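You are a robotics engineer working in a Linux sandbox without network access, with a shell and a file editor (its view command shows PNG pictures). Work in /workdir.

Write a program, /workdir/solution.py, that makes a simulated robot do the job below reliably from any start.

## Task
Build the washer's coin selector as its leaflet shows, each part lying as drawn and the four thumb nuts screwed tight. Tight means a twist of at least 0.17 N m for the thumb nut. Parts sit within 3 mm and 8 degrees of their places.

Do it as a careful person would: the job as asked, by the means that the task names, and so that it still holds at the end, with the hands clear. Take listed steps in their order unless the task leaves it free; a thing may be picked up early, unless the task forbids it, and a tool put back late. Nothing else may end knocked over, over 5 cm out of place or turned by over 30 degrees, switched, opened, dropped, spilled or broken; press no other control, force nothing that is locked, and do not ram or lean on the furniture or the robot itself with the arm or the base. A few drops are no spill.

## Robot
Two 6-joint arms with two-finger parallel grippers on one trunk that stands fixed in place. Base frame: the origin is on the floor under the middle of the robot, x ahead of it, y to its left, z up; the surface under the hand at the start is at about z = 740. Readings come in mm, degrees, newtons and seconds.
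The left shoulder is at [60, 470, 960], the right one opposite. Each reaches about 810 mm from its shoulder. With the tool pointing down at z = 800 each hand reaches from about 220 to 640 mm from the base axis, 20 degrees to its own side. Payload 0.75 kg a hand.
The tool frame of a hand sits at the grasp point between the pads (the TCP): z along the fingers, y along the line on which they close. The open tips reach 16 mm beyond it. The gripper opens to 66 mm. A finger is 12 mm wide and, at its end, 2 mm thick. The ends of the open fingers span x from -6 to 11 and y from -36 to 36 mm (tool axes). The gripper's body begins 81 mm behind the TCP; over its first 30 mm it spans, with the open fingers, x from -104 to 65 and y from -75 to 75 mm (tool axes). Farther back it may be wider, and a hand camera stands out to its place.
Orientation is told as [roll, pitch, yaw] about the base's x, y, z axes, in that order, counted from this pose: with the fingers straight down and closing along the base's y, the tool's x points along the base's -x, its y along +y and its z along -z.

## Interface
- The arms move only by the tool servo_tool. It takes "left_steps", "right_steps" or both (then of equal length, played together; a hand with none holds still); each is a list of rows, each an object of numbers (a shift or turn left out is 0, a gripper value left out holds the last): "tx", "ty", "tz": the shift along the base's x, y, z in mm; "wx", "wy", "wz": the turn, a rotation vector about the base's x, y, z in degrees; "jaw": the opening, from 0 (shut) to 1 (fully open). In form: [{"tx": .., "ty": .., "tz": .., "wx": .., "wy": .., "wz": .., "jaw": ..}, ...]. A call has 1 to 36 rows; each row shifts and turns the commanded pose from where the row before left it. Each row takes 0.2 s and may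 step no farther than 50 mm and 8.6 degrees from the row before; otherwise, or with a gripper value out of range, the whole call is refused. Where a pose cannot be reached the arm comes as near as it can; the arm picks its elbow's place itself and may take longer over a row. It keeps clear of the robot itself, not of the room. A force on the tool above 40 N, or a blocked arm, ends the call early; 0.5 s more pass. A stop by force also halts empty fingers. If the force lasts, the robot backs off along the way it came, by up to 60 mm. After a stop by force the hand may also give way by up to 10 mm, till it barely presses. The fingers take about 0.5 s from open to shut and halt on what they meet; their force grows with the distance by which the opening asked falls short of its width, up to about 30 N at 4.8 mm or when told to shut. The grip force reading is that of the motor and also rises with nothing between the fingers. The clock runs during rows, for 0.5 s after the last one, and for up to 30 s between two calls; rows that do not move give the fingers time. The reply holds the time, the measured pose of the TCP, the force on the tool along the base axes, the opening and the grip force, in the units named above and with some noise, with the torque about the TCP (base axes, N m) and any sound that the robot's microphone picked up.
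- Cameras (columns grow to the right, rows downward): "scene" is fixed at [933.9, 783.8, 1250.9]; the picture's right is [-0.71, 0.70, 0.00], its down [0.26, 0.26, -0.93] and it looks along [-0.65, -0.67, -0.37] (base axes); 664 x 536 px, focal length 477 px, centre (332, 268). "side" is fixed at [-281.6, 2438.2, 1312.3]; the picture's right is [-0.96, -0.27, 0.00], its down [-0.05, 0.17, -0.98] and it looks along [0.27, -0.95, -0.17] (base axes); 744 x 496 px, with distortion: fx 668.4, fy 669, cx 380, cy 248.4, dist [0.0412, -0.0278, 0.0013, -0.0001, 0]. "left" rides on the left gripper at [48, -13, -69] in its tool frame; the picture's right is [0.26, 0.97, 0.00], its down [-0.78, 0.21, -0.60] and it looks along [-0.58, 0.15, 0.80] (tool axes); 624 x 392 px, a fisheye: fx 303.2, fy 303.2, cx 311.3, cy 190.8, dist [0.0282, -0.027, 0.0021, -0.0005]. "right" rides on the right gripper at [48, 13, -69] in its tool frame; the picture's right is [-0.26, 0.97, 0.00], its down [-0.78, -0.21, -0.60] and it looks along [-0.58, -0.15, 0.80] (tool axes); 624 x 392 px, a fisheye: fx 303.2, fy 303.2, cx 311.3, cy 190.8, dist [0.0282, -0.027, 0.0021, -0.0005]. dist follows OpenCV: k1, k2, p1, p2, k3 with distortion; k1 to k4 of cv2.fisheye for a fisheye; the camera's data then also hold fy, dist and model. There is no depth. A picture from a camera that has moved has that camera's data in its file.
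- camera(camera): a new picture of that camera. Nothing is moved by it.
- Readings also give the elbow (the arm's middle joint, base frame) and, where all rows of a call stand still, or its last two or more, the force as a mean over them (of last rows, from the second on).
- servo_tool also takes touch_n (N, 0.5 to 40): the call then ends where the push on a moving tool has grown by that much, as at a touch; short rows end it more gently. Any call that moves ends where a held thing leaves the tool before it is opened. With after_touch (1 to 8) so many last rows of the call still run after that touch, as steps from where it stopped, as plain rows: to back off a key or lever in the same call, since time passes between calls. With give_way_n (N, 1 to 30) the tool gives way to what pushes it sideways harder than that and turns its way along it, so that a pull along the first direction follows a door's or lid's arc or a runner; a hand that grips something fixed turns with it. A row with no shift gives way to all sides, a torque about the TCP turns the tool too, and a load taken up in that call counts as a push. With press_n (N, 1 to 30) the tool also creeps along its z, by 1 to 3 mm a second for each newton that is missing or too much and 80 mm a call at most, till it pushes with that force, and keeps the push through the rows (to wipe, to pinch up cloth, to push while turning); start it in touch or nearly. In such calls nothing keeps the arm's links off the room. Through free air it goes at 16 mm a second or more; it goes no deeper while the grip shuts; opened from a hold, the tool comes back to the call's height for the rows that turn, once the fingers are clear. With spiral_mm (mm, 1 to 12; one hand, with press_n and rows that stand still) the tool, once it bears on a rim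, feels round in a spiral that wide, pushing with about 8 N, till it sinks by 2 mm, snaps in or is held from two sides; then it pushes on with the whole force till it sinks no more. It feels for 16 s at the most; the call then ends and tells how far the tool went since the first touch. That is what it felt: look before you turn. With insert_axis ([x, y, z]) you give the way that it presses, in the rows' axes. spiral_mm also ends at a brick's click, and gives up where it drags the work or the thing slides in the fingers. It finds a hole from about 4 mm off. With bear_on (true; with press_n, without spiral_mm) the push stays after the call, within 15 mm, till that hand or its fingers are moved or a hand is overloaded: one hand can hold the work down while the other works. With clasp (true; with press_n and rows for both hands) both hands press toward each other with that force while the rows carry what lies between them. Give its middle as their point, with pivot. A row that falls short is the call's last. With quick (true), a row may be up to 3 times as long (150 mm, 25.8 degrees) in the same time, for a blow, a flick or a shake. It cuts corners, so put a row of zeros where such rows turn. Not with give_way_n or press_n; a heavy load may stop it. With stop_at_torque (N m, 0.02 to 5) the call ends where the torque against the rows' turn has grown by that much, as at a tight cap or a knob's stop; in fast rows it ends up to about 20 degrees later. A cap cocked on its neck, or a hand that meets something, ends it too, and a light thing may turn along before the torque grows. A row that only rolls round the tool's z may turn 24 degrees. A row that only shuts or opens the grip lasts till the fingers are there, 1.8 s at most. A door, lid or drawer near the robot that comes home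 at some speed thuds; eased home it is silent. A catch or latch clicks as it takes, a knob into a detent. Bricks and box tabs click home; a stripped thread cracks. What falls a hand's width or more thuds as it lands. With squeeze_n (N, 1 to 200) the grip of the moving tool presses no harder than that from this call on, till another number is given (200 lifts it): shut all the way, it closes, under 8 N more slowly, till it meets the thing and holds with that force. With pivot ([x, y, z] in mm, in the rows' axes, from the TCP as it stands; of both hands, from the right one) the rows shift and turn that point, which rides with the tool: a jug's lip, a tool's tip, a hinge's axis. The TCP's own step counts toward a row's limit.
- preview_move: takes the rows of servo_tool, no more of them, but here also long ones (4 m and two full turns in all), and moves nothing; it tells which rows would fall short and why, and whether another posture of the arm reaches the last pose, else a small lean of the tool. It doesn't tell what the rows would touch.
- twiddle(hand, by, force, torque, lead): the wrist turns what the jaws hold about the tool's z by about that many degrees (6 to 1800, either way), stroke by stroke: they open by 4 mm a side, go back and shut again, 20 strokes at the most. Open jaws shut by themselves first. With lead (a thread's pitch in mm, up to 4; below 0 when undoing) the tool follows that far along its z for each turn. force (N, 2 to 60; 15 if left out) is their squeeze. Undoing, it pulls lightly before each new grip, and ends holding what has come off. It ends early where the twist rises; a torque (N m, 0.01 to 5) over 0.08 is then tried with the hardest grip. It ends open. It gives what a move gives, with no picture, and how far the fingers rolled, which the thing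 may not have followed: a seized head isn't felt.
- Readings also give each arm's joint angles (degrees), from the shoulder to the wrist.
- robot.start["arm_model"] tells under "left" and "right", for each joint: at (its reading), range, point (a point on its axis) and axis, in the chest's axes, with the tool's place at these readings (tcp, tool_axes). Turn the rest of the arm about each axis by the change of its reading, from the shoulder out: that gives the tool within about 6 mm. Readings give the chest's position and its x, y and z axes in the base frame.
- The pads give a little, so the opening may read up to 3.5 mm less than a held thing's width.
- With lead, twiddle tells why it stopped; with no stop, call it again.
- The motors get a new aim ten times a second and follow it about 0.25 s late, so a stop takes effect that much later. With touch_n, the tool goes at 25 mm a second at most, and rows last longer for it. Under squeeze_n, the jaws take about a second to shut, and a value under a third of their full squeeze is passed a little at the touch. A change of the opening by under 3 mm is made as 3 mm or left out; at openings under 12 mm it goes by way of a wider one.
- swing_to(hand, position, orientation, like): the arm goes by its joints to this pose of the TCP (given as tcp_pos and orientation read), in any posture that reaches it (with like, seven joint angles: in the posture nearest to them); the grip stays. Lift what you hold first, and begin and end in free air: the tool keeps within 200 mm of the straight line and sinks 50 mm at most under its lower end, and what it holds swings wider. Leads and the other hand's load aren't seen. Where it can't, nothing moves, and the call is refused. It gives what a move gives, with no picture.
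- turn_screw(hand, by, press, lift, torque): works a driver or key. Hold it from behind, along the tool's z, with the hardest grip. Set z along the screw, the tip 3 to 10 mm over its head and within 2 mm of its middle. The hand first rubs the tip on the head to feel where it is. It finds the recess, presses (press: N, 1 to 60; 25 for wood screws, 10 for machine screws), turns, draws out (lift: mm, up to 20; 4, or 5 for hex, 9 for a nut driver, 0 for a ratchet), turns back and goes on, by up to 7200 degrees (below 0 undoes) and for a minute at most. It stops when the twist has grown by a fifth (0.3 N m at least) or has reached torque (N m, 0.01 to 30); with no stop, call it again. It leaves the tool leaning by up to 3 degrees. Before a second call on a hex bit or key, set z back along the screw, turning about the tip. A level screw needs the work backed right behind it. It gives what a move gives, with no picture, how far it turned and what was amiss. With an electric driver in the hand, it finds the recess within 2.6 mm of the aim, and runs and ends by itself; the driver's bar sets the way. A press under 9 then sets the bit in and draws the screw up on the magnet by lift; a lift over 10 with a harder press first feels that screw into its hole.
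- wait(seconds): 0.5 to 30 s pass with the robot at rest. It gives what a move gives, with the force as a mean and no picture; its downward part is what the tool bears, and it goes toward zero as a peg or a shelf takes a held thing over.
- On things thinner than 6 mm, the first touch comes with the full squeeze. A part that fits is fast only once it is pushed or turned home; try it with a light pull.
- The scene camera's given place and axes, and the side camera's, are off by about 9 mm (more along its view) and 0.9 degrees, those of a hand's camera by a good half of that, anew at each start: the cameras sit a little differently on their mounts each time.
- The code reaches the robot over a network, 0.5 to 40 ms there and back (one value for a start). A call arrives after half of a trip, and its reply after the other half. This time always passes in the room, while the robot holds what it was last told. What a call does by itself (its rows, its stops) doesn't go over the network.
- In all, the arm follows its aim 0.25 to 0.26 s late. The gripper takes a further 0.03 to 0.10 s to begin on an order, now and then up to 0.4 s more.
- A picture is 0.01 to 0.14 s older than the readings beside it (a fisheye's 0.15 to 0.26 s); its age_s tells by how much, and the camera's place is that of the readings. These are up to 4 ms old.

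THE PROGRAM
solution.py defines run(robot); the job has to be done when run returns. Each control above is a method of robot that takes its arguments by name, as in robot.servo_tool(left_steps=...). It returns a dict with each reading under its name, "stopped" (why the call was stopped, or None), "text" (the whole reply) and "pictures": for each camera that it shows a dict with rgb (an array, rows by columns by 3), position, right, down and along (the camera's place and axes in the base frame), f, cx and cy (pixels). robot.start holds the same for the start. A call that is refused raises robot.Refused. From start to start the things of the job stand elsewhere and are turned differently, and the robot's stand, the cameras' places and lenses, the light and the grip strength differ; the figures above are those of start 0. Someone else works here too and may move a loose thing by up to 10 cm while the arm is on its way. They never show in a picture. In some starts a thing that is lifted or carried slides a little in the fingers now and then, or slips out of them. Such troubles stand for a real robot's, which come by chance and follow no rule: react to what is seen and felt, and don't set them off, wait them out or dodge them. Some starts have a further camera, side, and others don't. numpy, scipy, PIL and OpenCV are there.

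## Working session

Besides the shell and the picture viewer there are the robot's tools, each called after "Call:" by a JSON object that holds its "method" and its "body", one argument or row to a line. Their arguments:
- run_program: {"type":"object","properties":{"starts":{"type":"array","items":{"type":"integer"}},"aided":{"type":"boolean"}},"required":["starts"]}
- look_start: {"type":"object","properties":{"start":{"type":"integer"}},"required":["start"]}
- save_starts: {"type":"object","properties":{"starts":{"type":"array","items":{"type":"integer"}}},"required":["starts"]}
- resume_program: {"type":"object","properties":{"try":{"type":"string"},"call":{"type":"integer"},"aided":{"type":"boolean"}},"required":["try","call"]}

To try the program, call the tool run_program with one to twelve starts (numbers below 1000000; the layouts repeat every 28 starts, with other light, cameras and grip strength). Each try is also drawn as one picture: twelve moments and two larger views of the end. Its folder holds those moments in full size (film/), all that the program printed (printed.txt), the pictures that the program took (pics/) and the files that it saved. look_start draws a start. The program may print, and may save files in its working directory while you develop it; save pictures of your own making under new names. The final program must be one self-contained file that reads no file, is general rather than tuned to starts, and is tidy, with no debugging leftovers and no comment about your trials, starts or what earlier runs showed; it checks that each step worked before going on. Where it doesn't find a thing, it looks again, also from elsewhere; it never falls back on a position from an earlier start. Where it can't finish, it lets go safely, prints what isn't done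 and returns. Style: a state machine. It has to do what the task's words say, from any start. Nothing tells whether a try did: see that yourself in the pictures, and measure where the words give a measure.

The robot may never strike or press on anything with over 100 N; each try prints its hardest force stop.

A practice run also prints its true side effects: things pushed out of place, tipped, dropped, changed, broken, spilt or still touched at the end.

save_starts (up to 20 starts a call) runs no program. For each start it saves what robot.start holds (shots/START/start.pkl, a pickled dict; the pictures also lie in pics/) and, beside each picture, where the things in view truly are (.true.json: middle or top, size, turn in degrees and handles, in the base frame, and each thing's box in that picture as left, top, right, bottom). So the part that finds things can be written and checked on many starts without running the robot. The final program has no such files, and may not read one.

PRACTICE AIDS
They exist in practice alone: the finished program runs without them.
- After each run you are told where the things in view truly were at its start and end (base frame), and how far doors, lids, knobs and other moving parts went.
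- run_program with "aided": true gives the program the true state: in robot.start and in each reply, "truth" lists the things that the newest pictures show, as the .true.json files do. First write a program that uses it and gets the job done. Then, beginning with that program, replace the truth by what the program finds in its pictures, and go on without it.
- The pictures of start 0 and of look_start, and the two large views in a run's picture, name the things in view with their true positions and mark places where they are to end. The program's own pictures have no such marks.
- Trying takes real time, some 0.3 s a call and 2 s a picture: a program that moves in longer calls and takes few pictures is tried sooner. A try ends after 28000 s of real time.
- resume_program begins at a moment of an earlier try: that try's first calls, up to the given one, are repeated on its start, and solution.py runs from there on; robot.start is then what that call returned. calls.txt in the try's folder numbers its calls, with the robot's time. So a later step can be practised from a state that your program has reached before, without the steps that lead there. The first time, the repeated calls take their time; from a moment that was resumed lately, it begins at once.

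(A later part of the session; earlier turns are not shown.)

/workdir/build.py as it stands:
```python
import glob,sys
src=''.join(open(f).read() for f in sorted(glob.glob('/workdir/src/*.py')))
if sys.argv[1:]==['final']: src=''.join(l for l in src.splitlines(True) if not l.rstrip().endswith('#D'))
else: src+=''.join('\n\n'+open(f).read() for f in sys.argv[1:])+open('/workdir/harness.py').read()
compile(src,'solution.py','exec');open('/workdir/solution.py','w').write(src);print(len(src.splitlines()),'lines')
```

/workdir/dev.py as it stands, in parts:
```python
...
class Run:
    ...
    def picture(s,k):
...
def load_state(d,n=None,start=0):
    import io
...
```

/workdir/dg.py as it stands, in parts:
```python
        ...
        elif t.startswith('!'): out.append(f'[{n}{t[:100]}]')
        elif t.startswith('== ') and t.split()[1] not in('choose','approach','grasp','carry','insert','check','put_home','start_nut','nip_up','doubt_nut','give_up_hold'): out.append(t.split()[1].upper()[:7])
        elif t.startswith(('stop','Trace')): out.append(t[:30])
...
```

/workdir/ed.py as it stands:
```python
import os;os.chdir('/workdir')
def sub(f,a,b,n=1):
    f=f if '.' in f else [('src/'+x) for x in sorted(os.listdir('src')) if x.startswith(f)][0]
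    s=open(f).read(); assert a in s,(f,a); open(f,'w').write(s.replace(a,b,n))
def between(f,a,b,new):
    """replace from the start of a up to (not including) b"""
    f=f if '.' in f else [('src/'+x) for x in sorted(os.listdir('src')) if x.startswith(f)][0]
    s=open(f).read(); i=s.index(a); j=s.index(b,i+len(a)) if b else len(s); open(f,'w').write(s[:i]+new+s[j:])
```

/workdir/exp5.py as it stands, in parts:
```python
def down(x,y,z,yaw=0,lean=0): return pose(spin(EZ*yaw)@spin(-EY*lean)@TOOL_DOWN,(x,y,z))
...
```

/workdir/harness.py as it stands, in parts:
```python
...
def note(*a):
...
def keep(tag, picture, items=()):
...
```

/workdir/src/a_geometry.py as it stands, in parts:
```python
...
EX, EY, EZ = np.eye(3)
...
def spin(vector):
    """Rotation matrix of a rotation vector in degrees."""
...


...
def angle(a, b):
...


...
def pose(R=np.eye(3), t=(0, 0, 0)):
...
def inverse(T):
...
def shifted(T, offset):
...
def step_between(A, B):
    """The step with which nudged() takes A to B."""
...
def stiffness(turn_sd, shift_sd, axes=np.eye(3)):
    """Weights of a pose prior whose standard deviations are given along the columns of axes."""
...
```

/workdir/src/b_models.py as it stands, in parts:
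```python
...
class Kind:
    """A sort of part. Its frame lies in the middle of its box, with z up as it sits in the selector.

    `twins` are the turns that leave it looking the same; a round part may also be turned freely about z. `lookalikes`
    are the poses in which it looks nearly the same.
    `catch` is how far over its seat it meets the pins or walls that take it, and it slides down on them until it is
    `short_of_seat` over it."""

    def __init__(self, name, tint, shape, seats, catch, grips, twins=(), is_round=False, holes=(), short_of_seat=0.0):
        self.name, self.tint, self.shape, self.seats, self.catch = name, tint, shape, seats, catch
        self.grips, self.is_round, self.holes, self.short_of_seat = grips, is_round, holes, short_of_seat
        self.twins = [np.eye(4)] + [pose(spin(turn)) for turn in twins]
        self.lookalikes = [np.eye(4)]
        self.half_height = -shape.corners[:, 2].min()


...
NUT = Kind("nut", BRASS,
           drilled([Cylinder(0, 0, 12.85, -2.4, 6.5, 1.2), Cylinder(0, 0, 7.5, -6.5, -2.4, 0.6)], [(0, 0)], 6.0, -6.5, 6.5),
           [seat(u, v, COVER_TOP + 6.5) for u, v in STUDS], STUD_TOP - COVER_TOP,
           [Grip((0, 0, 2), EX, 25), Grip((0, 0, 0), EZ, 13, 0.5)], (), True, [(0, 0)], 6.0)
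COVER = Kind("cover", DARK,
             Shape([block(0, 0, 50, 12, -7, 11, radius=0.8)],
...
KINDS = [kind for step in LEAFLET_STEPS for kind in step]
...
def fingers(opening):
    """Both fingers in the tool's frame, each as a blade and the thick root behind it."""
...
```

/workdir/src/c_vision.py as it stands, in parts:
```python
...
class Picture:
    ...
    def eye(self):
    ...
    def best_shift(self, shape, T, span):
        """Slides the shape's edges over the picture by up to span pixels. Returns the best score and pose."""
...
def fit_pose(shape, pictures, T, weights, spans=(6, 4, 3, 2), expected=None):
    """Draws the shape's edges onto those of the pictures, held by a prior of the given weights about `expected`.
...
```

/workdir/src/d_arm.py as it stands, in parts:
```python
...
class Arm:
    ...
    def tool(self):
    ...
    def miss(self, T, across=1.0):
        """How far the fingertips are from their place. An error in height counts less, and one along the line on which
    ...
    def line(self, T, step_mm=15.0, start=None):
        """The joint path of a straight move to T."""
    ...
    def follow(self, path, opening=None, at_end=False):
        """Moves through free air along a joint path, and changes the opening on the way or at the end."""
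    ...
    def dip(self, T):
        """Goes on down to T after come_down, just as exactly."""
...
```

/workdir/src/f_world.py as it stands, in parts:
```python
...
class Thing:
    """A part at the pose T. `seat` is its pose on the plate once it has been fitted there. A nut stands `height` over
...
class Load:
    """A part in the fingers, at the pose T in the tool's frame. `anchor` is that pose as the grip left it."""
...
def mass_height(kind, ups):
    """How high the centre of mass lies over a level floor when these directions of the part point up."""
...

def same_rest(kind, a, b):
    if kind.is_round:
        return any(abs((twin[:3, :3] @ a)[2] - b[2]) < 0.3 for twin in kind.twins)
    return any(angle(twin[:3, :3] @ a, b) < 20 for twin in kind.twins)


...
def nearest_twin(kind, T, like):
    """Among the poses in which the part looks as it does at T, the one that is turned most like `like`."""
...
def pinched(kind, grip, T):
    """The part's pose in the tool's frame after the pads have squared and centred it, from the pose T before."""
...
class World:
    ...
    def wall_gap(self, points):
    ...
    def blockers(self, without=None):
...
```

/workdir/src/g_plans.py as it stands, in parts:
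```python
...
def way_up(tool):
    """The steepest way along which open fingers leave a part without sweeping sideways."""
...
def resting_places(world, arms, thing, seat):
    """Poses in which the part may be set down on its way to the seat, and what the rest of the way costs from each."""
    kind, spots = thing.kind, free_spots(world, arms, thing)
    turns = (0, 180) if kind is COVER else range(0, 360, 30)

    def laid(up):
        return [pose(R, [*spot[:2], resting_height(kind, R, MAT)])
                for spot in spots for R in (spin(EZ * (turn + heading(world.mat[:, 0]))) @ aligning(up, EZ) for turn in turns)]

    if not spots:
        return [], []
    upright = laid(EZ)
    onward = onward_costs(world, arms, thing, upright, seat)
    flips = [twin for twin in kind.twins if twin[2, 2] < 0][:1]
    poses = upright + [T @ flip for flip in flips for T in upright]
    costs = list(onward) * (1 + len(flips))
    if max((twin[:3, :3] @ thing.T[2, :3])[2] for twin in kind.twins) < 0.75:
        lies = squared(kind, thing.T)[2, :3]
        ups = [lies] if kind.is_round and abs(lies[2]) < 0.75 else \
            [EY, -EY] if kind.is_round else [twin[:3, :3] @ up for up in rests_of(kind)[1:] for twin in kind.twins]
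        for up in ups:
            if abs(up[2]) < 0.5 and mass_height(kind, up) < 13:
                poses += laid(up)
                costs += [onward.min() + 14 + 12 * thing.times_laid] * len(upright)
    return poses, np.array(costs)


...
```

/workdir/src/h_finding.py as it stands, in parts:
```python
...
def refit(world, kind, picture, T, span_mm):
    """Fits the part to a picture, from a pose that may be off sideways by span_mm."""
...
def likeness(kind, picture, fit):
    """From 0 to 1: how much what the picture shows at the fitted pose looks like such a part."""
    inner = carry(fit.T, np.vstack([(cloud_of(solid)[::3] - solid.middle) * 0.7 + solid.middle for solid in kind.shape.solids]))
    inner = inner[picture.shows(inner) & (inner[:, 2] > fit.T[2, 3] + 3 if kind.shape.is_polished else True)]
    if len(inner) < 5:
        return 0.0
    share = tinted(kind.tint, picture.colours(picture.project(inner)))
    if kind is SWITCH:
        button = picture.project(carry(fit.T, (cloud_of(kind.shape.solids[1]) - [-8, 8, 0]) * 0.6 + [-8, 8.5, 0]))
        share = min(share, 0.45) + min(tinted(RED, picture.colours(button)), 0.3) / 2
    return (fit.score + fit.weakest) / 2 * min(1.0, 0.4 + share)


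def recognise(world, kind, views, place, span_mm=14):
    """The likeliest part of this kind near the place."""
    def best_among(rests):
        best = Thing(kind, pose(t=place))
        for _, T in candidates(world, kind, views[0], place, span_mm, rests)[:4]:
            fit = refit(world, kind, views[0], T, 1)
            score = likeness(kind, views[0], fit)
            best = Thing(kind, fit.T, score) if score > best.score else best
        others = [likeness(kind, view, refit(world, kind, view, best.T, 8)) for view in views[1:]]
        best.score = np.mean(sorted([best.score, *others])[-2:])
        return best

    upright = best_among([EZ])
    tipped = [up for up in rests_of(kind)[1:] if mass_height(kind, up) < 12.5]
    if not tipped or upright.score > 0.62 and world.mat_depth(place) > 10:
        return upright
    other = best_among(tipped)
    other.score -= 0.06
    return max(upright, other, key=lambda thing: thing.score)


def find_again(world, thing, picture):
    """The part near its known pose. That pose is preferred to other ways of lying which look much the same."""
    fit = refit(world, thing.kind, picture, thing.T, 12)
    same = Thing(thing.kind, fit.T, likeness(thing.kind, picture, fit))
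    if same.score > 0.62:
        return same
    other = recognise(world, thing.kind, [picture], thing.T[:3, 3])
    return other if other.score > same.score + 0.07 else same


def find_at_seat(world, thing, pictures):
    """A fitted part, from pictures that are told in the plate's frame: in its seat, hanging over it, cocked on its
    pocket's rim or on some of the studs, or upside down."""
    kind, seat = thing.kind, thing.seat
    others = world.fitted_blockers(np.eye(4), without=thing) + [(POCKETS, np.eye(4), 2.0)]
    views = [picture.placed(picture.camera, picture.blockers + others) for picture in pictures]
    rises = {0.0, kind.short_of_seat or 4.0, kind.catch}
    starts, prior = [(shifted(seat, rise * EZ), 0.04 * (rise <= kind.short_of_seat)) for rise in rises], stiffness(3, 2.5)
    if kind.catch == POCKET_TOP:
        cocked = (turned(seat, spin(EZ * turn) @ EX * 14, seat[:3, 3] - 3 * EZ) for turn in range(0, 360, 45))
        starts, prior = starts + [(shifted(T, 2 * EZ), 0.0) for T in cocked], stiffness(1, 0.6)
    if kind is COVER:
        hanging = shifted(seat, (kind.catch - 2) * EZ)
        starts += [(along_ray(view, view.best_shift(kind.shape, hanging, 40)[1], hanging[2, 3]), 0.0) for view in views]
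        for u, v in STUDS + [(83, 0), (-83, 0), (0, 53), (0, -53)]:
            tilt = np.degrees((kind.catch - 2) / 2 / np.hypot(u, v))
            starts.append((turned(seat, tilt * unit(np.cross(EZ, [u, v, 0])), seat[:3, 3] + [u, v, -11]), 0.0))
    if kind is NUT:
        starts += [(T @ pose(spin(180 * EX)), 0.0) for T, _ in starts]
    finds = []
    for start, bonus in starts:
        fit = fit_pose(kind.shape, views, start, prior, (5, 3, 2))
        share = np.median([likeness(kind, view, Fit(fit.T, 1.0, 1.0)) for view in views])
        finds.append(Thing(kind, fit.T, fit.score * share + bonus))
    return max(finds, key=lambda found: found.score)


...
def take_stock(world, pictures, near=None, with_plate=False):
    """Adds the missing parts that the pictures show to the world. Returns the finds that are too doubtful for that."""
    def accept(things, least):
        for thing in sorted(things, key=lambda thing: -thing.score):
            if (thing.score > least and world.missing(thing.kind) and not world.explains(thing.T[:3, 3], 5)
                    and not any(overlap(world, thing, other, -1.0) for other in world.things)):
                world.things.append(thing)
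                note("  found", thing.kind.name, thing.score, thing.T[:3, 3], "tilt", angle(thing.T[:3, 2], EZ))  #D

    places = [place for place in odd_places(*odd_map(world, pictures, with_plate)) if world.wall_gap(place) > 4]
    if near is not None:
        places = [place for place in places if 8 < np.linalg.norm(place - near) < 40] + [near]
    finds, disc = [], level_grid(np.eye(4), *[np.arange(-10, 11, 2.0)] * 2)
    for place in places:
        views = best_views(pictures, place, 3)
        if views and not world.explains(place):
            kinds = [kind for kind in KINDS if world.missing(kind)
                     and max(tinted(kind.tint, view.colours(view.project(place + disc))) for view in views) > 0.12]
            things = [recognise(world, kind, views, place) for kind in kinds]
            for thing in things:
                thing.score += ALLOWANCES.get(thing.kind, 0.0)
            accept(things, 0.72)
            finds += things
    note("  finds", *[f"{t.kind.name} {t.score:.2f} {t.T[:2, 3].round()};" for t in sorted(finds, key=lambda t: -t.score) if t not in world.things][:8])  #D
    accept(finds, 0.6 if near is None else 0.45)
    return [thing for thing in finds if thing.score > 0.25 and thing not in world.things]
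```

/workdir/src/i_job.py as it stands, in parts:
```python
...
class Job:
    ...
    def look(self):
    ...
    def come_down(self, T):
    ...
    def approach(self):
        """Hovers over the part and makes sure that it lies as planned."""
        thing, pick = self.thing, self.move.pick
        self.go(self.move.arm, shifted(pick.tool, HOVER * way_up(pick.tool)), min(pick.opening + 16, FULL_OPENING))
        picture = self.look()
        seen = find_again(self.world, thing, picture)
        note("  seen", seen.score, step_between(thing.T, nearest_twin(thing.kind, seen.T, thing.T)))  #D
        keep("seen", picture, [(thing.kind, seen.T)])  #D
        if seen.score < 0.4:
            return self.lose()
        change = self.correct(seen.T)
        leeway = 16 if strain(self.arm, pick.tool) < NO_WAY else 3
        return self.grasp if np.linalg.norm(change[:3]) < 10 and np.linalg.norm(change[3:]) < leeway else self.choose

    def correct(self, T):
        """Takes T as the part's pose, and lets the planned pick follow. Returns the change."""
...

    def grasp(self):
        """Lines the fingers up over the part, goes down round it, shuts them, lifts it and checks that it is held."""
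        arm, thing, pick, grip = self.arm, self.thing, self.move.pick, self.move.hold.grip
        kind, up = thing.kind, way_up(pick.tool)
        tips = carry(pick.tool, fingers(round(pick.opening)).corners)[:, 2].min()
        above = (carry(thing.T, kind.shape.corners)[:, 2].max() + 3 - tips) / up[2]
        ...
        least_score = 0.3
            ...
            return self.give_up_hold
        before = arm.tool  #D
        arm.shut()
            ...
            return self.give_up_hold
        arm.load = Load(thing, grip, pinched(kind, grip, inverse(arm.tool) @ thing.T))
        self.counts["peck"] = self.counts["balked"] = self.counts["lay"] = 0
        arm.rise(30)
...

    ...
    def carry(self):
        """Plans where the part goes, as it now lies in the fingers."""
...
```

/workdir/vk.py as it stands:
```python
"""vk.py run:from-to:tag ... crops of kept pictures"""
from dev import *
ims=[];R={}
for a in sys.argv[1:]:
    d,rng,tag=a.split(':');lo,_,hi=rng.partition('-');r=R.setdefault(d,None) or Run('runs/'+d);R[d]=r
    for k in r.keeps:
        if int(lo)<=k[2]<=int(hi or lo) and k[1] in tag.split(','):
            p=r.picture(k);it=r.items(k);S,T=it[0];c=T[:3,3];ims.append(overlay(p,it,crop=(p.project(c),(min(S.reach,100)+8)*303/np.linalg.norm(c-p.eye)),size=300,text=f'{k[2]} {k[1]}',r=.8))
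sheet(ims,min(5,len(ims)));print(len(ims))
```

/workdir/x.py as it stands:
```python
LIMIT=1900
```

View /workdir/pics/m1.png

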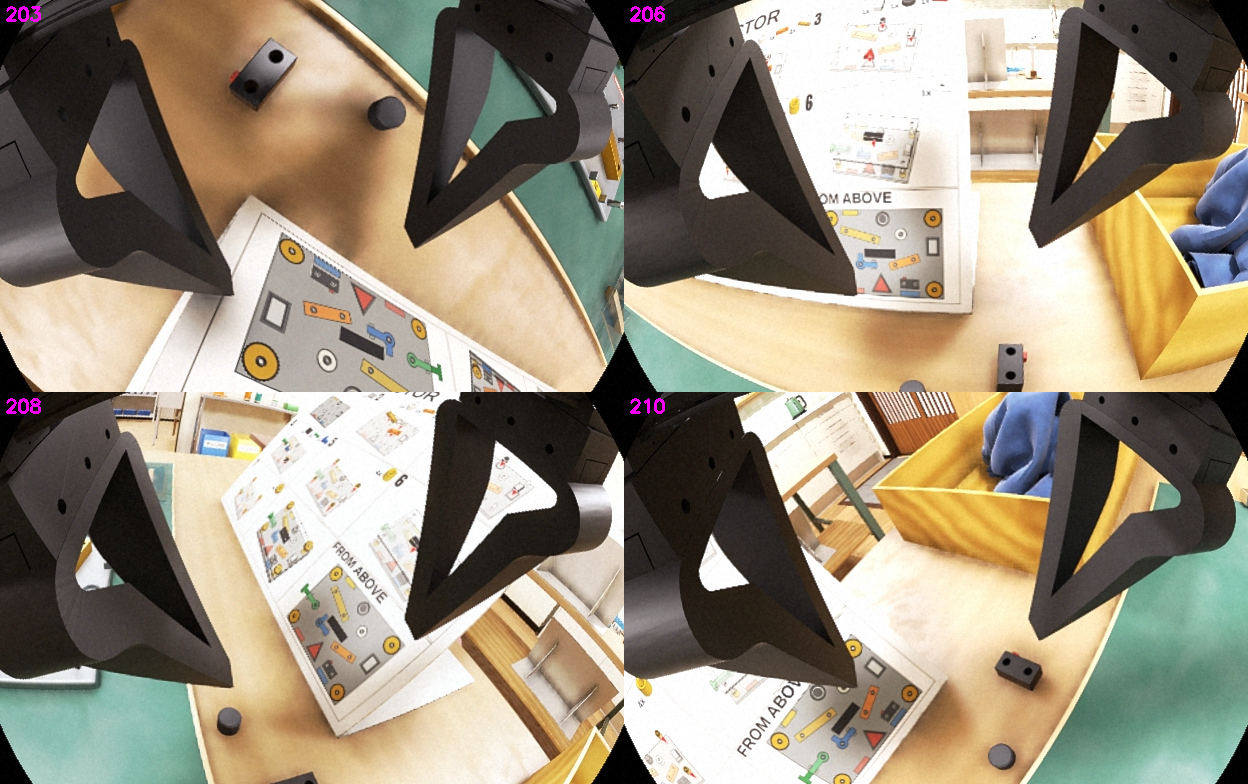

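```bash
cd /workdir && cat > e3.py <<'EOF'
from ed import *
# upside-down lookalikes
sub('b','''    are the poses in which it looks nearly the same.
    `catch`''','''    are the poses in which it looks nearly the same, and `turnovers` those in which it does so upside down.
    `catch`''')
sub('b','''        self.lookalikes = [np.eye(4)]
''','''        self.lookalikes, self.turnovers = [np.eye(4)], []
''')
sub('b','''COVER = Kind("cover"''','''SWITCH.turnovers, NUT.turnovers = [pose(spin(180 * EY))], [pose(spin(180 * EX))]
COVER = Kind("cover"''')
sub('h','''    return (fit.score + fit.weakest) / 2 * min(1.0, 0.4 + share)
''','''    shows_faint_collar = kind is NUT and fit.T[2, 2] < -0.5
    return (fit.score + fit.weakest) / 2 * min(1.0, 0.4 + share) * (1.13 if shows_faint_collar else 1.0)
''')
sub('h','''if mass_height(kind, up) < 12.5]''','''if mass_height(kind, up) < LOW_REST]''')
sub('g','''mass_height(kind, up) < 13:''','''mass_height(kind, up) < LOW_REST:''')
sub('f','''def same_rest(kind, a, b):''','''# A part is not expected to lie with its centre of mass higher than this.
LOW_REST = 13.0


def same_rest(kind, a, b):''')
sub('h','''    fit = refit(world, thing.kind, picture, thing.T, 12)
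    same = Thing(thing.kind, fit.T, likeness(thing.kind, picture, fit))
    if same.score > 0.62:
        return same
    other = recognise(world, thing.kind, [picture], thing.T[:3, 3])
''','''    def near(T, handicap=0.0):
        fit = refit(world, thing.kind, picture, T, 12)
        return Thing(thing.kind, fit.T, likeness(thing.kind, picture, fit) - handicap)

    same = max([near(thing.T)] + [near(thing.T @ over, 0.03) for over in thing.kind.turnovers], key=lambda found: found.score)
    if same.score > 0.62:
        return same
    other = recognise(world, thing.kind, [picture], thing.T[:3, 3])
''')
sub('h','''    if kind is NUT:
        starts += [(T @ pose(spin(180 * EX)), 0.0) for T, _ in starts]
''','''    starts += [(T @ over, 0.0) for T, _ in starts for over in kind.turnovers]
''')
sub('h','''            things = [recognise(world, kind, views, place) for kind in kinds]
''','''            things = [recognise(world, kind, views, place) for kind in kinds]
            things = [thing for thing in things if world.wall_gap(thing.T[:3, 3]) > 4]
''')
# picking
sub('i','''        return self.grasp if np.linalg.norm(change[:3])''','''        return self.line_up if np.linalg.norm(change[:3])''')
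between('i','''    def grasp(self):''','''        before = arm.tool  #D''','''    def sight_part(self, picture):
        """Corrects the part's pose from a picture taken just over it. Returns whether it is still seen there."""
        thing, shape = self.thing, self.thing.kind.shape
        start = picture.best_shift(shape, thing.T, 8)[1]
        fit = fit_pose(shape, [picture], start, stiffness([1.5, 1.5, 4], [2, 2, 1.2]), (4, 3, 2), thing.T)
        note("  near", fit.score, fit.weakest, step_between(thing.T, fit.T))  #D
        keep("near", picture, [(thing.kind, fit.T)])  #D
        if fit.score < max(0.3, 0.55 * thing.score):
            return False
        thing.score = max(thing.score, fit.score)
        self.correct(fit.T)
        return True

    def line_up(self):
        """Lines the open fingers up just over the part, and goes straight down round it."""
        arm, thing, pick = self.arm, self.thing, self.move.pick
        tips, up = carry(pick.tool, fingers(round(pick.opening)).corners)[:, 2].min(), way_up(pick.tool)
        above = up * (carry(thing.T, thing.kind.shape.corners)[:, 2].max() + 3 - tips) / up[2]
        arm.follow(arm.line(shifted(pick.tool, above + 8 * up), 8.0), pick.opening)
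        thing.score = 0.0
        for _ in range(3):
            if not self.sight_part(self.come_down(shifted(pick.tool, above))):
                return self.give_up_hold
            if arm.miss(shifted(pick.tool, above), 0.6) < 2.0:
                break
        arm.dip(pick.tool)
        return self.grasp

    def grasp(self):
        """Shuts the fingers once they stand well round the part, lifts it and checks that it is held."""
        arm, thing, pick, grip = self.arm, self.thing, self.move.pick, self.move.hold.grip
        is_seen = self.sight_part(self.look())
        note("  dipped", arm.miss(pick.tool, 0.6), step_between(pick.tool, arm.tool))  #D
        for _ in range(2):
            if is_seen and arm.miss(pick.tool, 0.6) > 2.5:
                is_seen = self.sight_part(self.come_down(pick.tool))
        if not is_seen or arm.miss(pick.tool, 0.6) > 4.0 or arm.tool[2, 3] > pick.tool[2, 3] + 5:
            return self.give_up_hold
''')
sub('i','''        arm.load = Load(thing, grip, pinched(kind, grip, inverse(arm.tool) @ thing.T))
''','''        thing.T = nearest_twin(thing.kind, thing.T, arm.tool @ inverse(self.move.hold.tool))
        arm.load = Load(thing, grip, pinched(thing.kind, grip, inverse(arm.tool) @ thing.T))
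''')
EOF
python3 e3.py && sed -n '/def sight_part/,/def give_up_hold/p' src/i_job.py | tail -32; sed -i "s/'start_nut','nip_up'/'start_nut','line_up','nip_up'/" dg.py; cat t31.py | head -30
```

```text
        for _ in range(3):
            if not self.sight_part(self.come_down(shifted(pick.tool, above))):
                return self.give_up_hold
            if arm.miss(shifted(pick.tool, above), 0.6) < 2.0:
                break
        arm.dip(pick.tool)
        return self.grasp

    def grasp(self):
        """Shuts the fingers once they stand well round the part, lifts it and checks that it is held."""
        arm, thing, pick, grip = self.arm, self.thing, self.move.pick, self.move.hold.grip
        is_seen = self.sight_part(self.look())
        note("  dipped", arm.miss(pick.tool, 0.6), step_between(pick.tool, arm.tool))  #D
        for _ in range(2):
            if is_seen and arm.miss(pick.tool, 0.6) > 2.5:
                is_seen = self.sight_part(self.come_down(pick.tool))
        if not is_seen or arm.miss(pick.tool, 0.6) > 4.0 or arm.tool[2, 3] > pick.tool[2, 3] + 5:
            return self.give_up_hold
        before = arm.tool  #D
        arm.shut()
        note("  grip", arm.opening, "of", grip.width, arm.reply[arm.side + "_finger_force"], step_between(before, arm.tool))  #D
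        if not -4 < arm.opening - grip.width < 2.5:
            return self.give_up_hold
        thing.T = nearest_twin(thing.kind, thing.T, arm.tool @ inverse(self.move.hold.tool))
        arm.load = Load(thing, grip, pinched(thing.kind, grip, inverse(arm.tool) @ thing.T))
        self.counts["peck"] = self.counts["balked"] = self.counts["lay"] = 0
        arm.rise(30)
        self.sight_load(self.look())
        arm.load.anchor = arm.load.T
        return self.carry

    def give_up_hold(self):
"""replays the checks of whole runs: t31.py runs"""
from dev import *
import dev
from multiprocessing import Pool
from collections import defaultdict
def checks(d):
    r=Run('runs/'+d);S=pickle.load(open(f'runs/{d}/states.pkl','rb'));out=[];groups=[]
    for k in r.keeps:
        if k[1]!='check': continue
        if groups and k[2]-groups[-1][-1][2]<=3 and k[7][0][0]==groups[-1][0][7][0][0] and len(groups[-1])<4: groups[-1].append(k)
        else: groups.append([k])
    for ks in groups:
        if len(ks)<2: continue
        job,name=load_state(d,ks[0][2]-2);w=job.world;kind=[q for q in KINDS if q.name==ks[0][7][0][0]][0]
        seat=min(kind.seats,key=lambda s:np.linalg.norm((s-ks[0][7][0][1])[:3,3]));job.thing=([t for t in w.things if t.seat is seat]+[Thing(kind,None,seat=seat)])[0]
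        pics=[]
        for k in ks:
            p=r.picture(k);p.blockers+=[(MAT_SLAB,inverse(w.plate)@w.mat,0.)]+w.fitted_blockers(np.eye(4),without=job.thing);pics.append(p)
        out.append((d,ks[0][2],job,pics))
    return out
def runs(args): return [os.path.basename(d) for a in args for d in sorted(glob.glob('runs/'+a+'*'))]
def one(d):
    out=[]
    for d,n,job,pics in checks(d):
        th=job.thing
        for m in sorted({2,len(pics)}):
            f=find_at_seat(job.world,th,pics[:m]);top=EZ*th.kind.shape.corners[:,2].max()
            out.append((th.kind.name,d,n,m,f.score,step_between(th.seat,f.T),carry(f.T,top)-carry(th.seat,top),is_home(th,f)))
    return out
if __name__=='__main__':
```

```bash
cd /workdir && tail -n +30 t31.py; cat t14.py | head -50; cat > t64.py <<'EOF'
"""find_again on recorded 'seen' pictures of nuts and switches"""
from dev import *
import os
n=0
for d in sorted(os.path.basename(p) for p in glob.glob('runs/03[234]_*')):
    r=Run('runs/'+d);job,_=load_state(d,100);w=job.world
    for k in r.keeps:
        if k[1]=='seen' and k[7][0][0] in('nut','switch'):
            kind=[q for q in KINDS if q.name==k[7][0][0]][0];T=k[7][0][1];p=r.picture(k)
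            w=load_state(d,k[2])[0].world;p.blockers+=w.blockers()
            f=find_again(w,Thing(kind,T),p);n+=1
            if angle(f.T[:3,2],T[:3,2])>30: print(d,k[2],kind.name,'tilt',round(angle(T[:3,2],EZ)),'->',round(angle(f.T[:3,2],EZ)),round(f.score,2))
print(n)
EOF
timeout 570 python3 t64.py
```

```text
if __name__=='__main__':
    with Pool(2) as P: R=sum(P.map(one,runs(sys.argv[1:]),1),[])
    for k in KINDS:
        Q=[r for r in R if r[0]==k.name]
        if not Q: continue
        ok=[r for r in Q if r[-1]];a=np.array([np.r_[r[4],np.linalg.norm(r[5][:2]),abs(r[5][2]),np.hypot(*r[6][:2]),r[6][2]-k.short_of_seat] for r in ok])
        print(k.name,len(Q),'score/tilt/yaw/topxy/topz  min',a.min(0),'med',np.median(a,0),'max',a.max(0))
        for r in Q:
            if not r[-1] or np.hypot(*r[6][:2])>1.5 or abs(r[6][2]-k.short_of_seat)>1.6 or r[4]<.45: print('    ',r[1],r[2],r[3],'%.2f'%r[4],r[5],'top',r[6],r[7])
"""finder test on the surveys of whole runs: t14.py run_dirs"""
from tr import *
import dev
from multiprocessing import Pool
def pics_of(r,job,calls):
    out=[]
    for n in calls:
        e=r.calls[n]
        if e[0]=='camera':
            arm=job.arms[e[2]['camera']=='right'];out.append(HandPicture(arm,r.data(n),backward(arm.shoulder,camera_pose(e[3]['pic'])@inverse(arm.given_mount)),66.,[(MAT_SLAB,job.world.mat,0.)]))
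    return out
def survey_of(d):
    r=Run('runs/'+d);S=pickle.load(open(f'runs/{d}/states.pkl','rb'));n=sorted(S)[1];job,_=load_state(d,n);p=pics_of(r,job,range(1,n+1));job.world.things=[]
    return job.world,p[:16]+p[21:25]+p[30:34]
def one(d):
    dev.note=lambda *a:0
    if d.startswith('017'):
        from sv import Survey
        s=Survey(int(d[9:]));w,pics=s.world,s.pics;w.mat=find_mat(pics);w.leaflet=find_leaflet(w.mat,[pics[i] for i in(-8,-7,-4,-3)])
        for p in pics: p.blockers.append((MAT_SLAB,w.mat,0))
    else: w,pics=survey_of(d)
    t0=time.time();odd=take_stock(w,pics);line=[];T=truth(int(d.split('start')[1]))
    for th in w.things:
        ts=[t for t in T if NAMES[t['name']] is th.kind];t=min(ts,key=lambda t:np.linalg.norm(th.T[:3,3]-t['centre']));e=th.T[:3,3]-t['centre'];tilt=angle(th.T[:3,2],EZ)
        if th.kind is NUT and np.linalg.norm(e)>30 and th.score>.6: continue
        bad=np.linalg.norm(e[:2])>14 or abs(min(tilt,180-tilt)-t['tilt'])>8
        if bad or th.score<.6: line.append(f"{'!!' if bad else ''}{th.kind.name} {th.score:.2f} d{e.round()} T{tilt:.0f}/{t['tilt']:.0f}")
    return f'{d}: {len(w.things)} odd {len(odd)} {time.time()-t0:.0f}s MISSING {[k.name for k in KINDS if w.missing(k)]} '+' | '.join(line)
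if __name__=='__main__':
    with Pool(2) as P: print('\n'.join(P.map(one,[os.path.basename(d) for a in sys.argv[1:] for d in sorted(glob.glob('runs/'+a+'*'))],1)))
033_start4 967 nut tilt 0 -> 179 0.68
034_start23 1078 nut tilt 1 -> 179 0.65
034_start23 1140 nut tilt 177 -> 82 0.34
122
```

```bash
cd /workdir && timeout 570 python3 t31.py 034 033_start4 033_start7 033_start8 2>&1 | cut -c1-200
```

```text
roller 11 score/tilt/yaw/topxy/topz  min [ 0.73  0.21  0.11  0.1  -0.52] med [ 0.81  0.89  0.54  0.29 -0.37] max [ 0.86  2.39  1.42  0.55 -0.  ]
short ramp 11 score/tilt/yaw/topxy/topz  min [ 0.89  0.16  0.03  0.1  -0.25] med [ 0.91  0.35  0.14  0.46 -0.14] max [ 0.94  1.28  0.24  0.73 -0.  ]
long ramp 11 score/tilt/yaw/topxy/topz  min [ 0.83  0.14  0.04  0.13 -0.39] med [ 0.87  1.01  0.11  0.34 -0.24] max [0.94 3.6  0.67 0.62 0.36]
anvil 11 score/tilt/yaw/topxy/topz  min [ 0.77  0.27  0.01  0.1  -1.41] med [ 0.85  0.84  0.13  0.36 -0.86] max [0.9  1.54 0.81 0.8  0.33]
magnet 11 score/tilt/yaw/topxy/topz  min [ 0.63  0.21  0.05  0.07 -1.15] med [ 0.69  0.97  0.13  0.31 -0.59] max [ 0.74  2.56  0.38  0.82 -0.07]
wedge 11 score/tilt/yaw/topxy/topz  min [ 0.72  0.17  0.04  0.05 -0.81] med [ 0.84  0.4   0.18  0.63 -0.43] max [ 0.89  0.73  0.53  0.98 -0.26]
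switch 11 score/tilt/yaw/topxy/topz  min [ 0.67  0.35  0.03  0.16 -0.58] med [ 0.8   0.6   0.28  0.48 -0.07] max [0.85 1.22 0.73 0.73 0.26]
lever 11 score/tilt/yaw/topxy/topz  min [ 0.73  0.33  0.01  0.15 -0.56] med [ 0.77  0.77  0.28  0.39 -0.24] max [ 0.82  1.51  2.67  0.69 -0.01]
cradle 11 score/tilt/yaw/topxy/topz  min [ 0.76  0.12  0.    0.12 -0.59] med [ 0.83  0.47  0.16  0.41 -0.35] max [0.87 2.05 1.05 0.86 0.01]
spacer 44 score/tilt/yaw/topxy/topz  min [ 0.53  0.49  0.08  0.12 -0.48] med [0.7  1.22 0.65 0.53 0.02] max [0.79 2.64 3.01 1.09 0.84]
cover 11 score/tilt/yaw/topxy/topz  min [ 0.43  0.07  0.01  0.27 -0.98] med [ 0.59  0.21  0.27  0.54 -0.61] max [ 0.67  0.54  0.71  0.78 -0.32]
     033_start7 683 2 0.43 [-0.19 -0.08 -0.01  0.41 -0.57 -0.53] top [ 0.39 -0.53 -0.53] True
nut 49 score/tilt/yaw/topxy/topz  min [ 0.54  0.19  0.11  0.07 -1.6 ] med [ 0.74  0.74  0.81  0.36 -0.11] max [0.86 3.7  2.11 2.11 1.19]
     034_start17 1179 2 0.64 [ 0.63 -0.16 -0.87  2.    0.23  5.71] top [1.98 0.16 5.71] True
     034_start17 1233 2 0.54 [-1.03 -2.91 -0.38  2.39 -0.57  7.16] top [ 2.06 -0.46  7.15] True
     034_start18 807 2 0.76 [ 2.1  -0.17 -0.98 -0.47  0.58  4.4 ] top [-0.49  0.34  4.4 ] True
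     034_start23 1114 2 0.76 [179.73  -0.98   3.06  -0.28  -0.25  -0.45] top [ -0.05  -0.28 -13.44] False
     034_start23 1114 4 0.76 [-179.65    0.89   -3.08   -0.12   -0.07   -0.65] top [  0.1   -0.04 -13.65] False
     033_start4 995 2 0.64 [-179.19    1.38   -4.51   -0.31   -0.02   -0.46] top [  0.02   0.06 -13.46] False
     033_start4 995 4 0.68 [-178.49    1.96   -2.97   -0.07   -0.13   -0.69] top [  0.15   0.03 -13.69] False
```

```bash
cd /workdir && timeout 570 python3 t14.py 034 033_start4 033_start7 033_start8 2>&1 | cut -c1-250
```

```text
034_start12: 18 odd 32 20s MISSING [] 
034_start14: 16 odd 51 25s MISSING ['lever', 'spacer'] 
034_start17: 17 odd 49 25s MISSING ['switch'] 
034_start18: 18 odd 32 17s MISSING [] 
034_start2: 18 odd 36 17s MISSING [] 
034_start20: 18 odd 41 18s MISSING [] 
034_start23: 18 odd 46 13s MISSING [] !!wedge 0.73 d[  2. -14.  -0.] T4/0 | !!lever 0.60 d[-4. -5. -6.] T14/0
034_start24: 17 odd 50 27s MISSING ['anvil'] 
033_start4: 17 odd 58 18s MISSING ['spacer'] 
033_start7: 17 odd 70 32s MISSING ['spacer'] 
033_start8: 18 odd 45 13s MISSING [] 
```

```bash
cd /workdir && printf 'LIMIT=1215\nRESUME=("034_start23",1076)\n' > x.py && python3 build.py x.py && sed -n '1074,1079p' runs/034_start23/calls.txt | cut -c1-150
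```

```text
2570 lines
1074 1812.4 s camera
1075 1816.6 s servo_tool
1076 1817.1 s camera
1077 1824.8 s servo_tool
1078 1825.3 s camera
1079 1826.7 s servo_tool
```

Call:
{"method": "resume_program", "body": {
  "try": "034_start23",
  "call": 1076
}}

```text
start 23: the program ran to its end; ended at 2075 s after 139 calls; force stops 0; side effects: none; picture: runs/035_start23/film.png
truly, at the start (base frame, mm): long coin ramp middle [351.0, -216.0, 758.0], turned 148.0 degrees; short coin ramp middle [390.0, -358.0, 758.0], turned -62.0 degrees; parting wedge middle [581.0, -43.0, 747.0], turned 37.0 degrees; brake magnet middle [610.0, 77.0, 747.0], turned 99.0 degrees; gauge roller middle [370.0, -413.0, 758.0], turned -2.0 degrees; bounce anvil middle [417.0, -304.0, 758.0], turned -49.0 degrees; coin cradle middle [550.0, -111.0, 758.0], turned -176.0 degrees; return lever middle [435.0, -443.0, 758.0], turned -49.0 degrees; counting switch middle [445.0, -198.0, 758.0], turned -136.0 degrees; selector cover middle [490.0, 275.0, 776.0], turned -90.0 degrees; cover spacer middle [299.0, 159.0, 759.0], turned 2.0 degrees; cover spacer middle [300.0, 68.0, 759.0], turned 17.0 degrees; cover spacer middle [370.0, 290.0, 759.0], turned -90.0 degrees; cover spacer middle [297.0, 359.0, 759.0], turned 12.0 degrees; thumb nut middle [293.0, -66.0, 757.0], turned -68.0 degrees; thumb nut middle [273.0, 245.0, 757.0], turned -117.0 degrees
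truly, at the end (base frame, mm): long coin ramp middle [463.0, 31.0, 768.0], turned 75.0 degrees; short coin ramp middle [421.0, -40.0, 768.0], turned 107.0 degrees; parting wedge middle [387.0, 0.0, 768.0], turned -91.0 degrees; brake magnet middle [487.0, -8.0, 768.0], turned 67.0 degrees; gauge roller middle [464.0, -36.0, 768.0], turned -63.0 degrees; bounce anvil middle [445.0, -84.0, 768.0], turned 88.0 degrees; coin cradle middle [421.0, 21.0, 768.0], turned -91.0 degrees; return lever middle [428.0, 85.0, 768.0], turned -93.0 degrees; counting switch middle [389.0, -47.0, 768.0], turned -91.0 degrees; selector cover middle [435.0, -2.0, 788.0], turned 89.0 degrees; cover spacer middle [382.0, 82.0, 769.0], turned 62.0 degrees; cover spacer middle [485.0, -86.0, 769.0], turned -43.0 degrees; cover spacer middle [380.0, -84.0, 769.0], turned 12.0 degrees; cover spacer middle [488.0, 80.0, 769.0], turned 53.0 degrees; thumb nut middle [486.0, -86.0, 787.0], turned -49.0 degrees; thumb nut middle [380.0, -84.0, 791.0], turned -37.0 degrees
MB 179 calls 1215 real 3404 cpu 22
```

```bash
cd /workdir; grep -v -e sight -e ' down ' runs/035_start23/notes.txt | cut -c1-170 | head -90; python3 vk.py 035_start23:1076-1170:seen,near,load,check
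```

```text
[1076] == approach nut left
[1078]   seen 0.53 [-0.4   0.28 -0.    0.31  1.23 -1.75]
[1078] == line_up nut left
[1082]   near 0.65 0.49 [-0.36 -0.15  1.3   0.31  0.71 -0.73]
[1085]   near 0.64 0.48 [-0.2   0.02  1.19 -0.13  0.43 -0.33]
[1086] == grasp nut left
[1087]   near 0.49 0.29 [ 0.19  0.02 -0.08  0.12  1.67 -1.12]
[1087]   dipped 2.16 [ 0.17 -0.    0.18  0.19 -2.14  1.97]
[1088]   grip 23.30 of 25 32.90 [ 0.06  0.03 -0.04  0.76  1.5   0.42]
[1090]   load 0.63 0.42 [ 0.63  1.   -0.25 -0.17  0.14 -1.62] [ 5.26  0.14 15.27]
[1090] == carry nut left
[1092] ! slid? 0.31 0.74 [-0.56 -2.64  0.19  1.68 -0.1   2.1 ]
[1092]   load 0.74 0.51 [0. 0. 0. 0. 0. 0.] [ 6.94  0.04 17.37]
[1092] == insert nut left
[1095]   load 0.71 0.48 [-0.05  0.08  0.02  0.02  0.   -0.05] [ 6.96  0.04 17.33]
[1098]   load 0.72 0.51 [-0.    0.16  0.    0.08  0.   -0.16] [ 7.02  0.04 17.21]
[1100]   load 0.72 0.53 [-0.07 -0.47  0.02 -0.08 -0.01  0.  ] [ 6.86  0.03 17.37]
[1100]   peck 1 True [-0.37  0.62 10.08] depth 6.92 of 4.20 tilt 0.27
[1100] == put_home nut left
[1101]   home [ 0.76  0.32 -0.07 -0.92  0.14 -1.28]
[1102]   load 0.77 0.56 [-0.2  -0.73  0.07 -0.05 -0.02 -0.08] [ 6.89  0.02 17.3 ]
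[1102]   peck 1 True [ 0.07  0.53 -2.21] depth 19.21 of 4.50 tilt 0.57
[1104] == check nut left
[1107]   CHECK nut 2 0.76 [179.97  -1.11   2.8   -0.45  -0.26  -0.33]
[1109]   CHECK nut 3 0.75 [-179.48    1.7    -3.29   -0.18   -0.09   -0.67]
[1111]   CHECK nut 4 0.77 [-179.37    0.86   -3.06   -0.2    -0.05   -0.67]
[1111] ! not home
[1111] == choose nut left
[1111]   plan nut right cost 27.31 relay leans 34.07 42.30 width 25 [384.67 -86.38 786.64]
[1111] == approach nut left
[1114]   seen 0.58 [ 2.14 -5.29  0.18 -0.57  0.15 -1.5 ]
[1114] == line_up nut right
[1118]   near 0.68 0.58 [-0.64 -1.01 -1.03  0.21  0.11 -0.71]
[1119] == grasp nut right
[1120]   near 0.70 0.63 [-0.74  0.78 -2.43 -0.27 -0.14  0.5 ]
[1120]   dipped 0.15 [ 1.09 -0.7   0.11 -0.32 -0.29 -0.25]
[1121]   grip 24.40 of 25 32.80 [ 0.18  0.22 -0.29 -0.29 -0.4  -0.93]
[1123]   load 0.55 0.48 [ 0.05  2.15 -0.1  -0.48 -0.09  0.  ] [ 1.2  -0.09 13.2 ]
[1123] == carry nut right
[1123] == set_down nut right
[1131] == choose nut right
[1131]   plan nut right cost 17.01 relay leans 40.00 38.00 width 25 [ 361.93 -245.18  763.85]
[1131] == approach nut right
[1134]   seen 0.70 [ 0.19  0.32 -3.74  1.38  1.91  0.19]
[1134] == line_up nut right
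[1138]   near 0.73 0.67 [ 0.28  0.77  0.83  0.22  0.03 -0.51]
[1139] == grasp nut right
[1140]   near 0.69 0.58 [ 0.75  0.34 -0.66  0.05 -0.21 -0.57]
[1140]   dipped 1.68 [ 0.06  0.24  0.83 -1.08  1.18  0.37]
[1141]   grip 23.30 of 25 33.00 [-0.18  0.13  0.13  0.21 -0.27  0.11]
[1143]   load 0.71 0.55 [-0.24  0.94 -0.28 -0.17  0.07  0.31] [ 2.38  0.07 14.53]
[1143] == carry nut right
[1143] == set_down nut right
[1150] == choose nut right
[1150]   plan nut right cost 0.00 seat leans 0.00 0.33 width 25 [298.41 -43.35 757.5 ]
[1150] == approach nut right
[1152]   seen 0.69 [-0.1   0.09  0.    0.43  0.05  1.15]
[1152] == line_up nut right
[1156]   near 0.73 0.64 [ 0.49  0.05 -0.63 -0.22  0.3   0.67]
[1157] == grasp nut right
[1158]   near 0.75 0.65 [ 0.82  0.33 -1.23 -0.2   0.01  0.04]
[1158]   dipped 1.81 [-0.34  0.32  0.02 -1.45 -1.73 -2.45]
[1159]   grip 23.30 of 25 33.00 [ 0.17 -0.16 -0.07  0.55  0.24 -0.55]
[1161]   load 0.81 0.64 [ 0.59  1.21 -0.01 -0.15  0.07 -0.05] [ 4.03  0.07 11.94]
[1161] == carry nut right
[1163]   load 0.79 0.65 [-0.13 -0.23  0.    0.04  0.09 -0.26] [ 4.08  0.16 11.68]
[1163] == insert nut right
[1166]   load 0.76 0.60 [-0.08 -0.26  0.    0.1   0.1  -0.37] [ 4.13  0.16 11.57]
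[1169]   load 0.75 0.62 [-0.08 -0.08  0.    0.13  0.1  -0.42] [ 4.16  0.16 11.53]
[1172]   load 0.74 0.62 [-0.18 -0.12  0.    0.11  0.11 -0.36] [ 4.15  0.17 11.58]
[1175]   load 0.74 0.62 [-0.06 -0.17  0.    0.11  0.1  -0.4 ] [ 4.14  0.16 11.54]
[1177]   load 0.78 0.64 [-0.11 -0.17  0.    0.08  0.1  -0.4 ] [ 4.12  0.16 11.54]
[1177] ! peck 1 False [ 0.09  0.23 14.43] depth 2.57 of 4.20 tilt 0.23
[1179]   load 0.82 0.67 [-0.01 -0.06 -0.    0.09  0.05 -0.42] [ 4.12  0.11 11.52]
[1179]   peck 1 True [-0.94 -0.52  7.84] depth 9.16 of 4.20 tilt 0.23
[1179] == put_home nut right
[1180]   home [-0.08  0.26 -0.35 -1.22 -0.73  6.97]
[1181]   load 0.82 0.69 [ 0.28  0.74 -0.01  0.07  0.06 -0.36] [ 4.11  0.13 11.59]
[1181]   peck 1 True [-0.86 -0.19  6.9 ] depth 10.10 of 4.50 tilt 0.86
[1183] == check nut right
[1186]   CHECK nut 2 0.70 [-2.06  0.37 -2.18 -0.05 -1.37  3.9 ]
[1186] == choose nut right
[1186] == start_nut nut right
[1186] ! stroke right 288 0.33
[1186] == turn_nut nut right
[1190]   nut 0.74 [-2.25 -0.47  0.49] height 6.00
[1193]   nut 0.68 [-2.2  -0.73  0.44] height 6.00
[1194]   nutgrip 23.70 33.10 [-0.42  0.51 -0.38  0.97 -0.26  0.05]
[1195]   turned 5.20 twist 0.02 open 23.70 [-0.3, -1.8, -9.9]
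[1196] == turn_nut nut right
29
```

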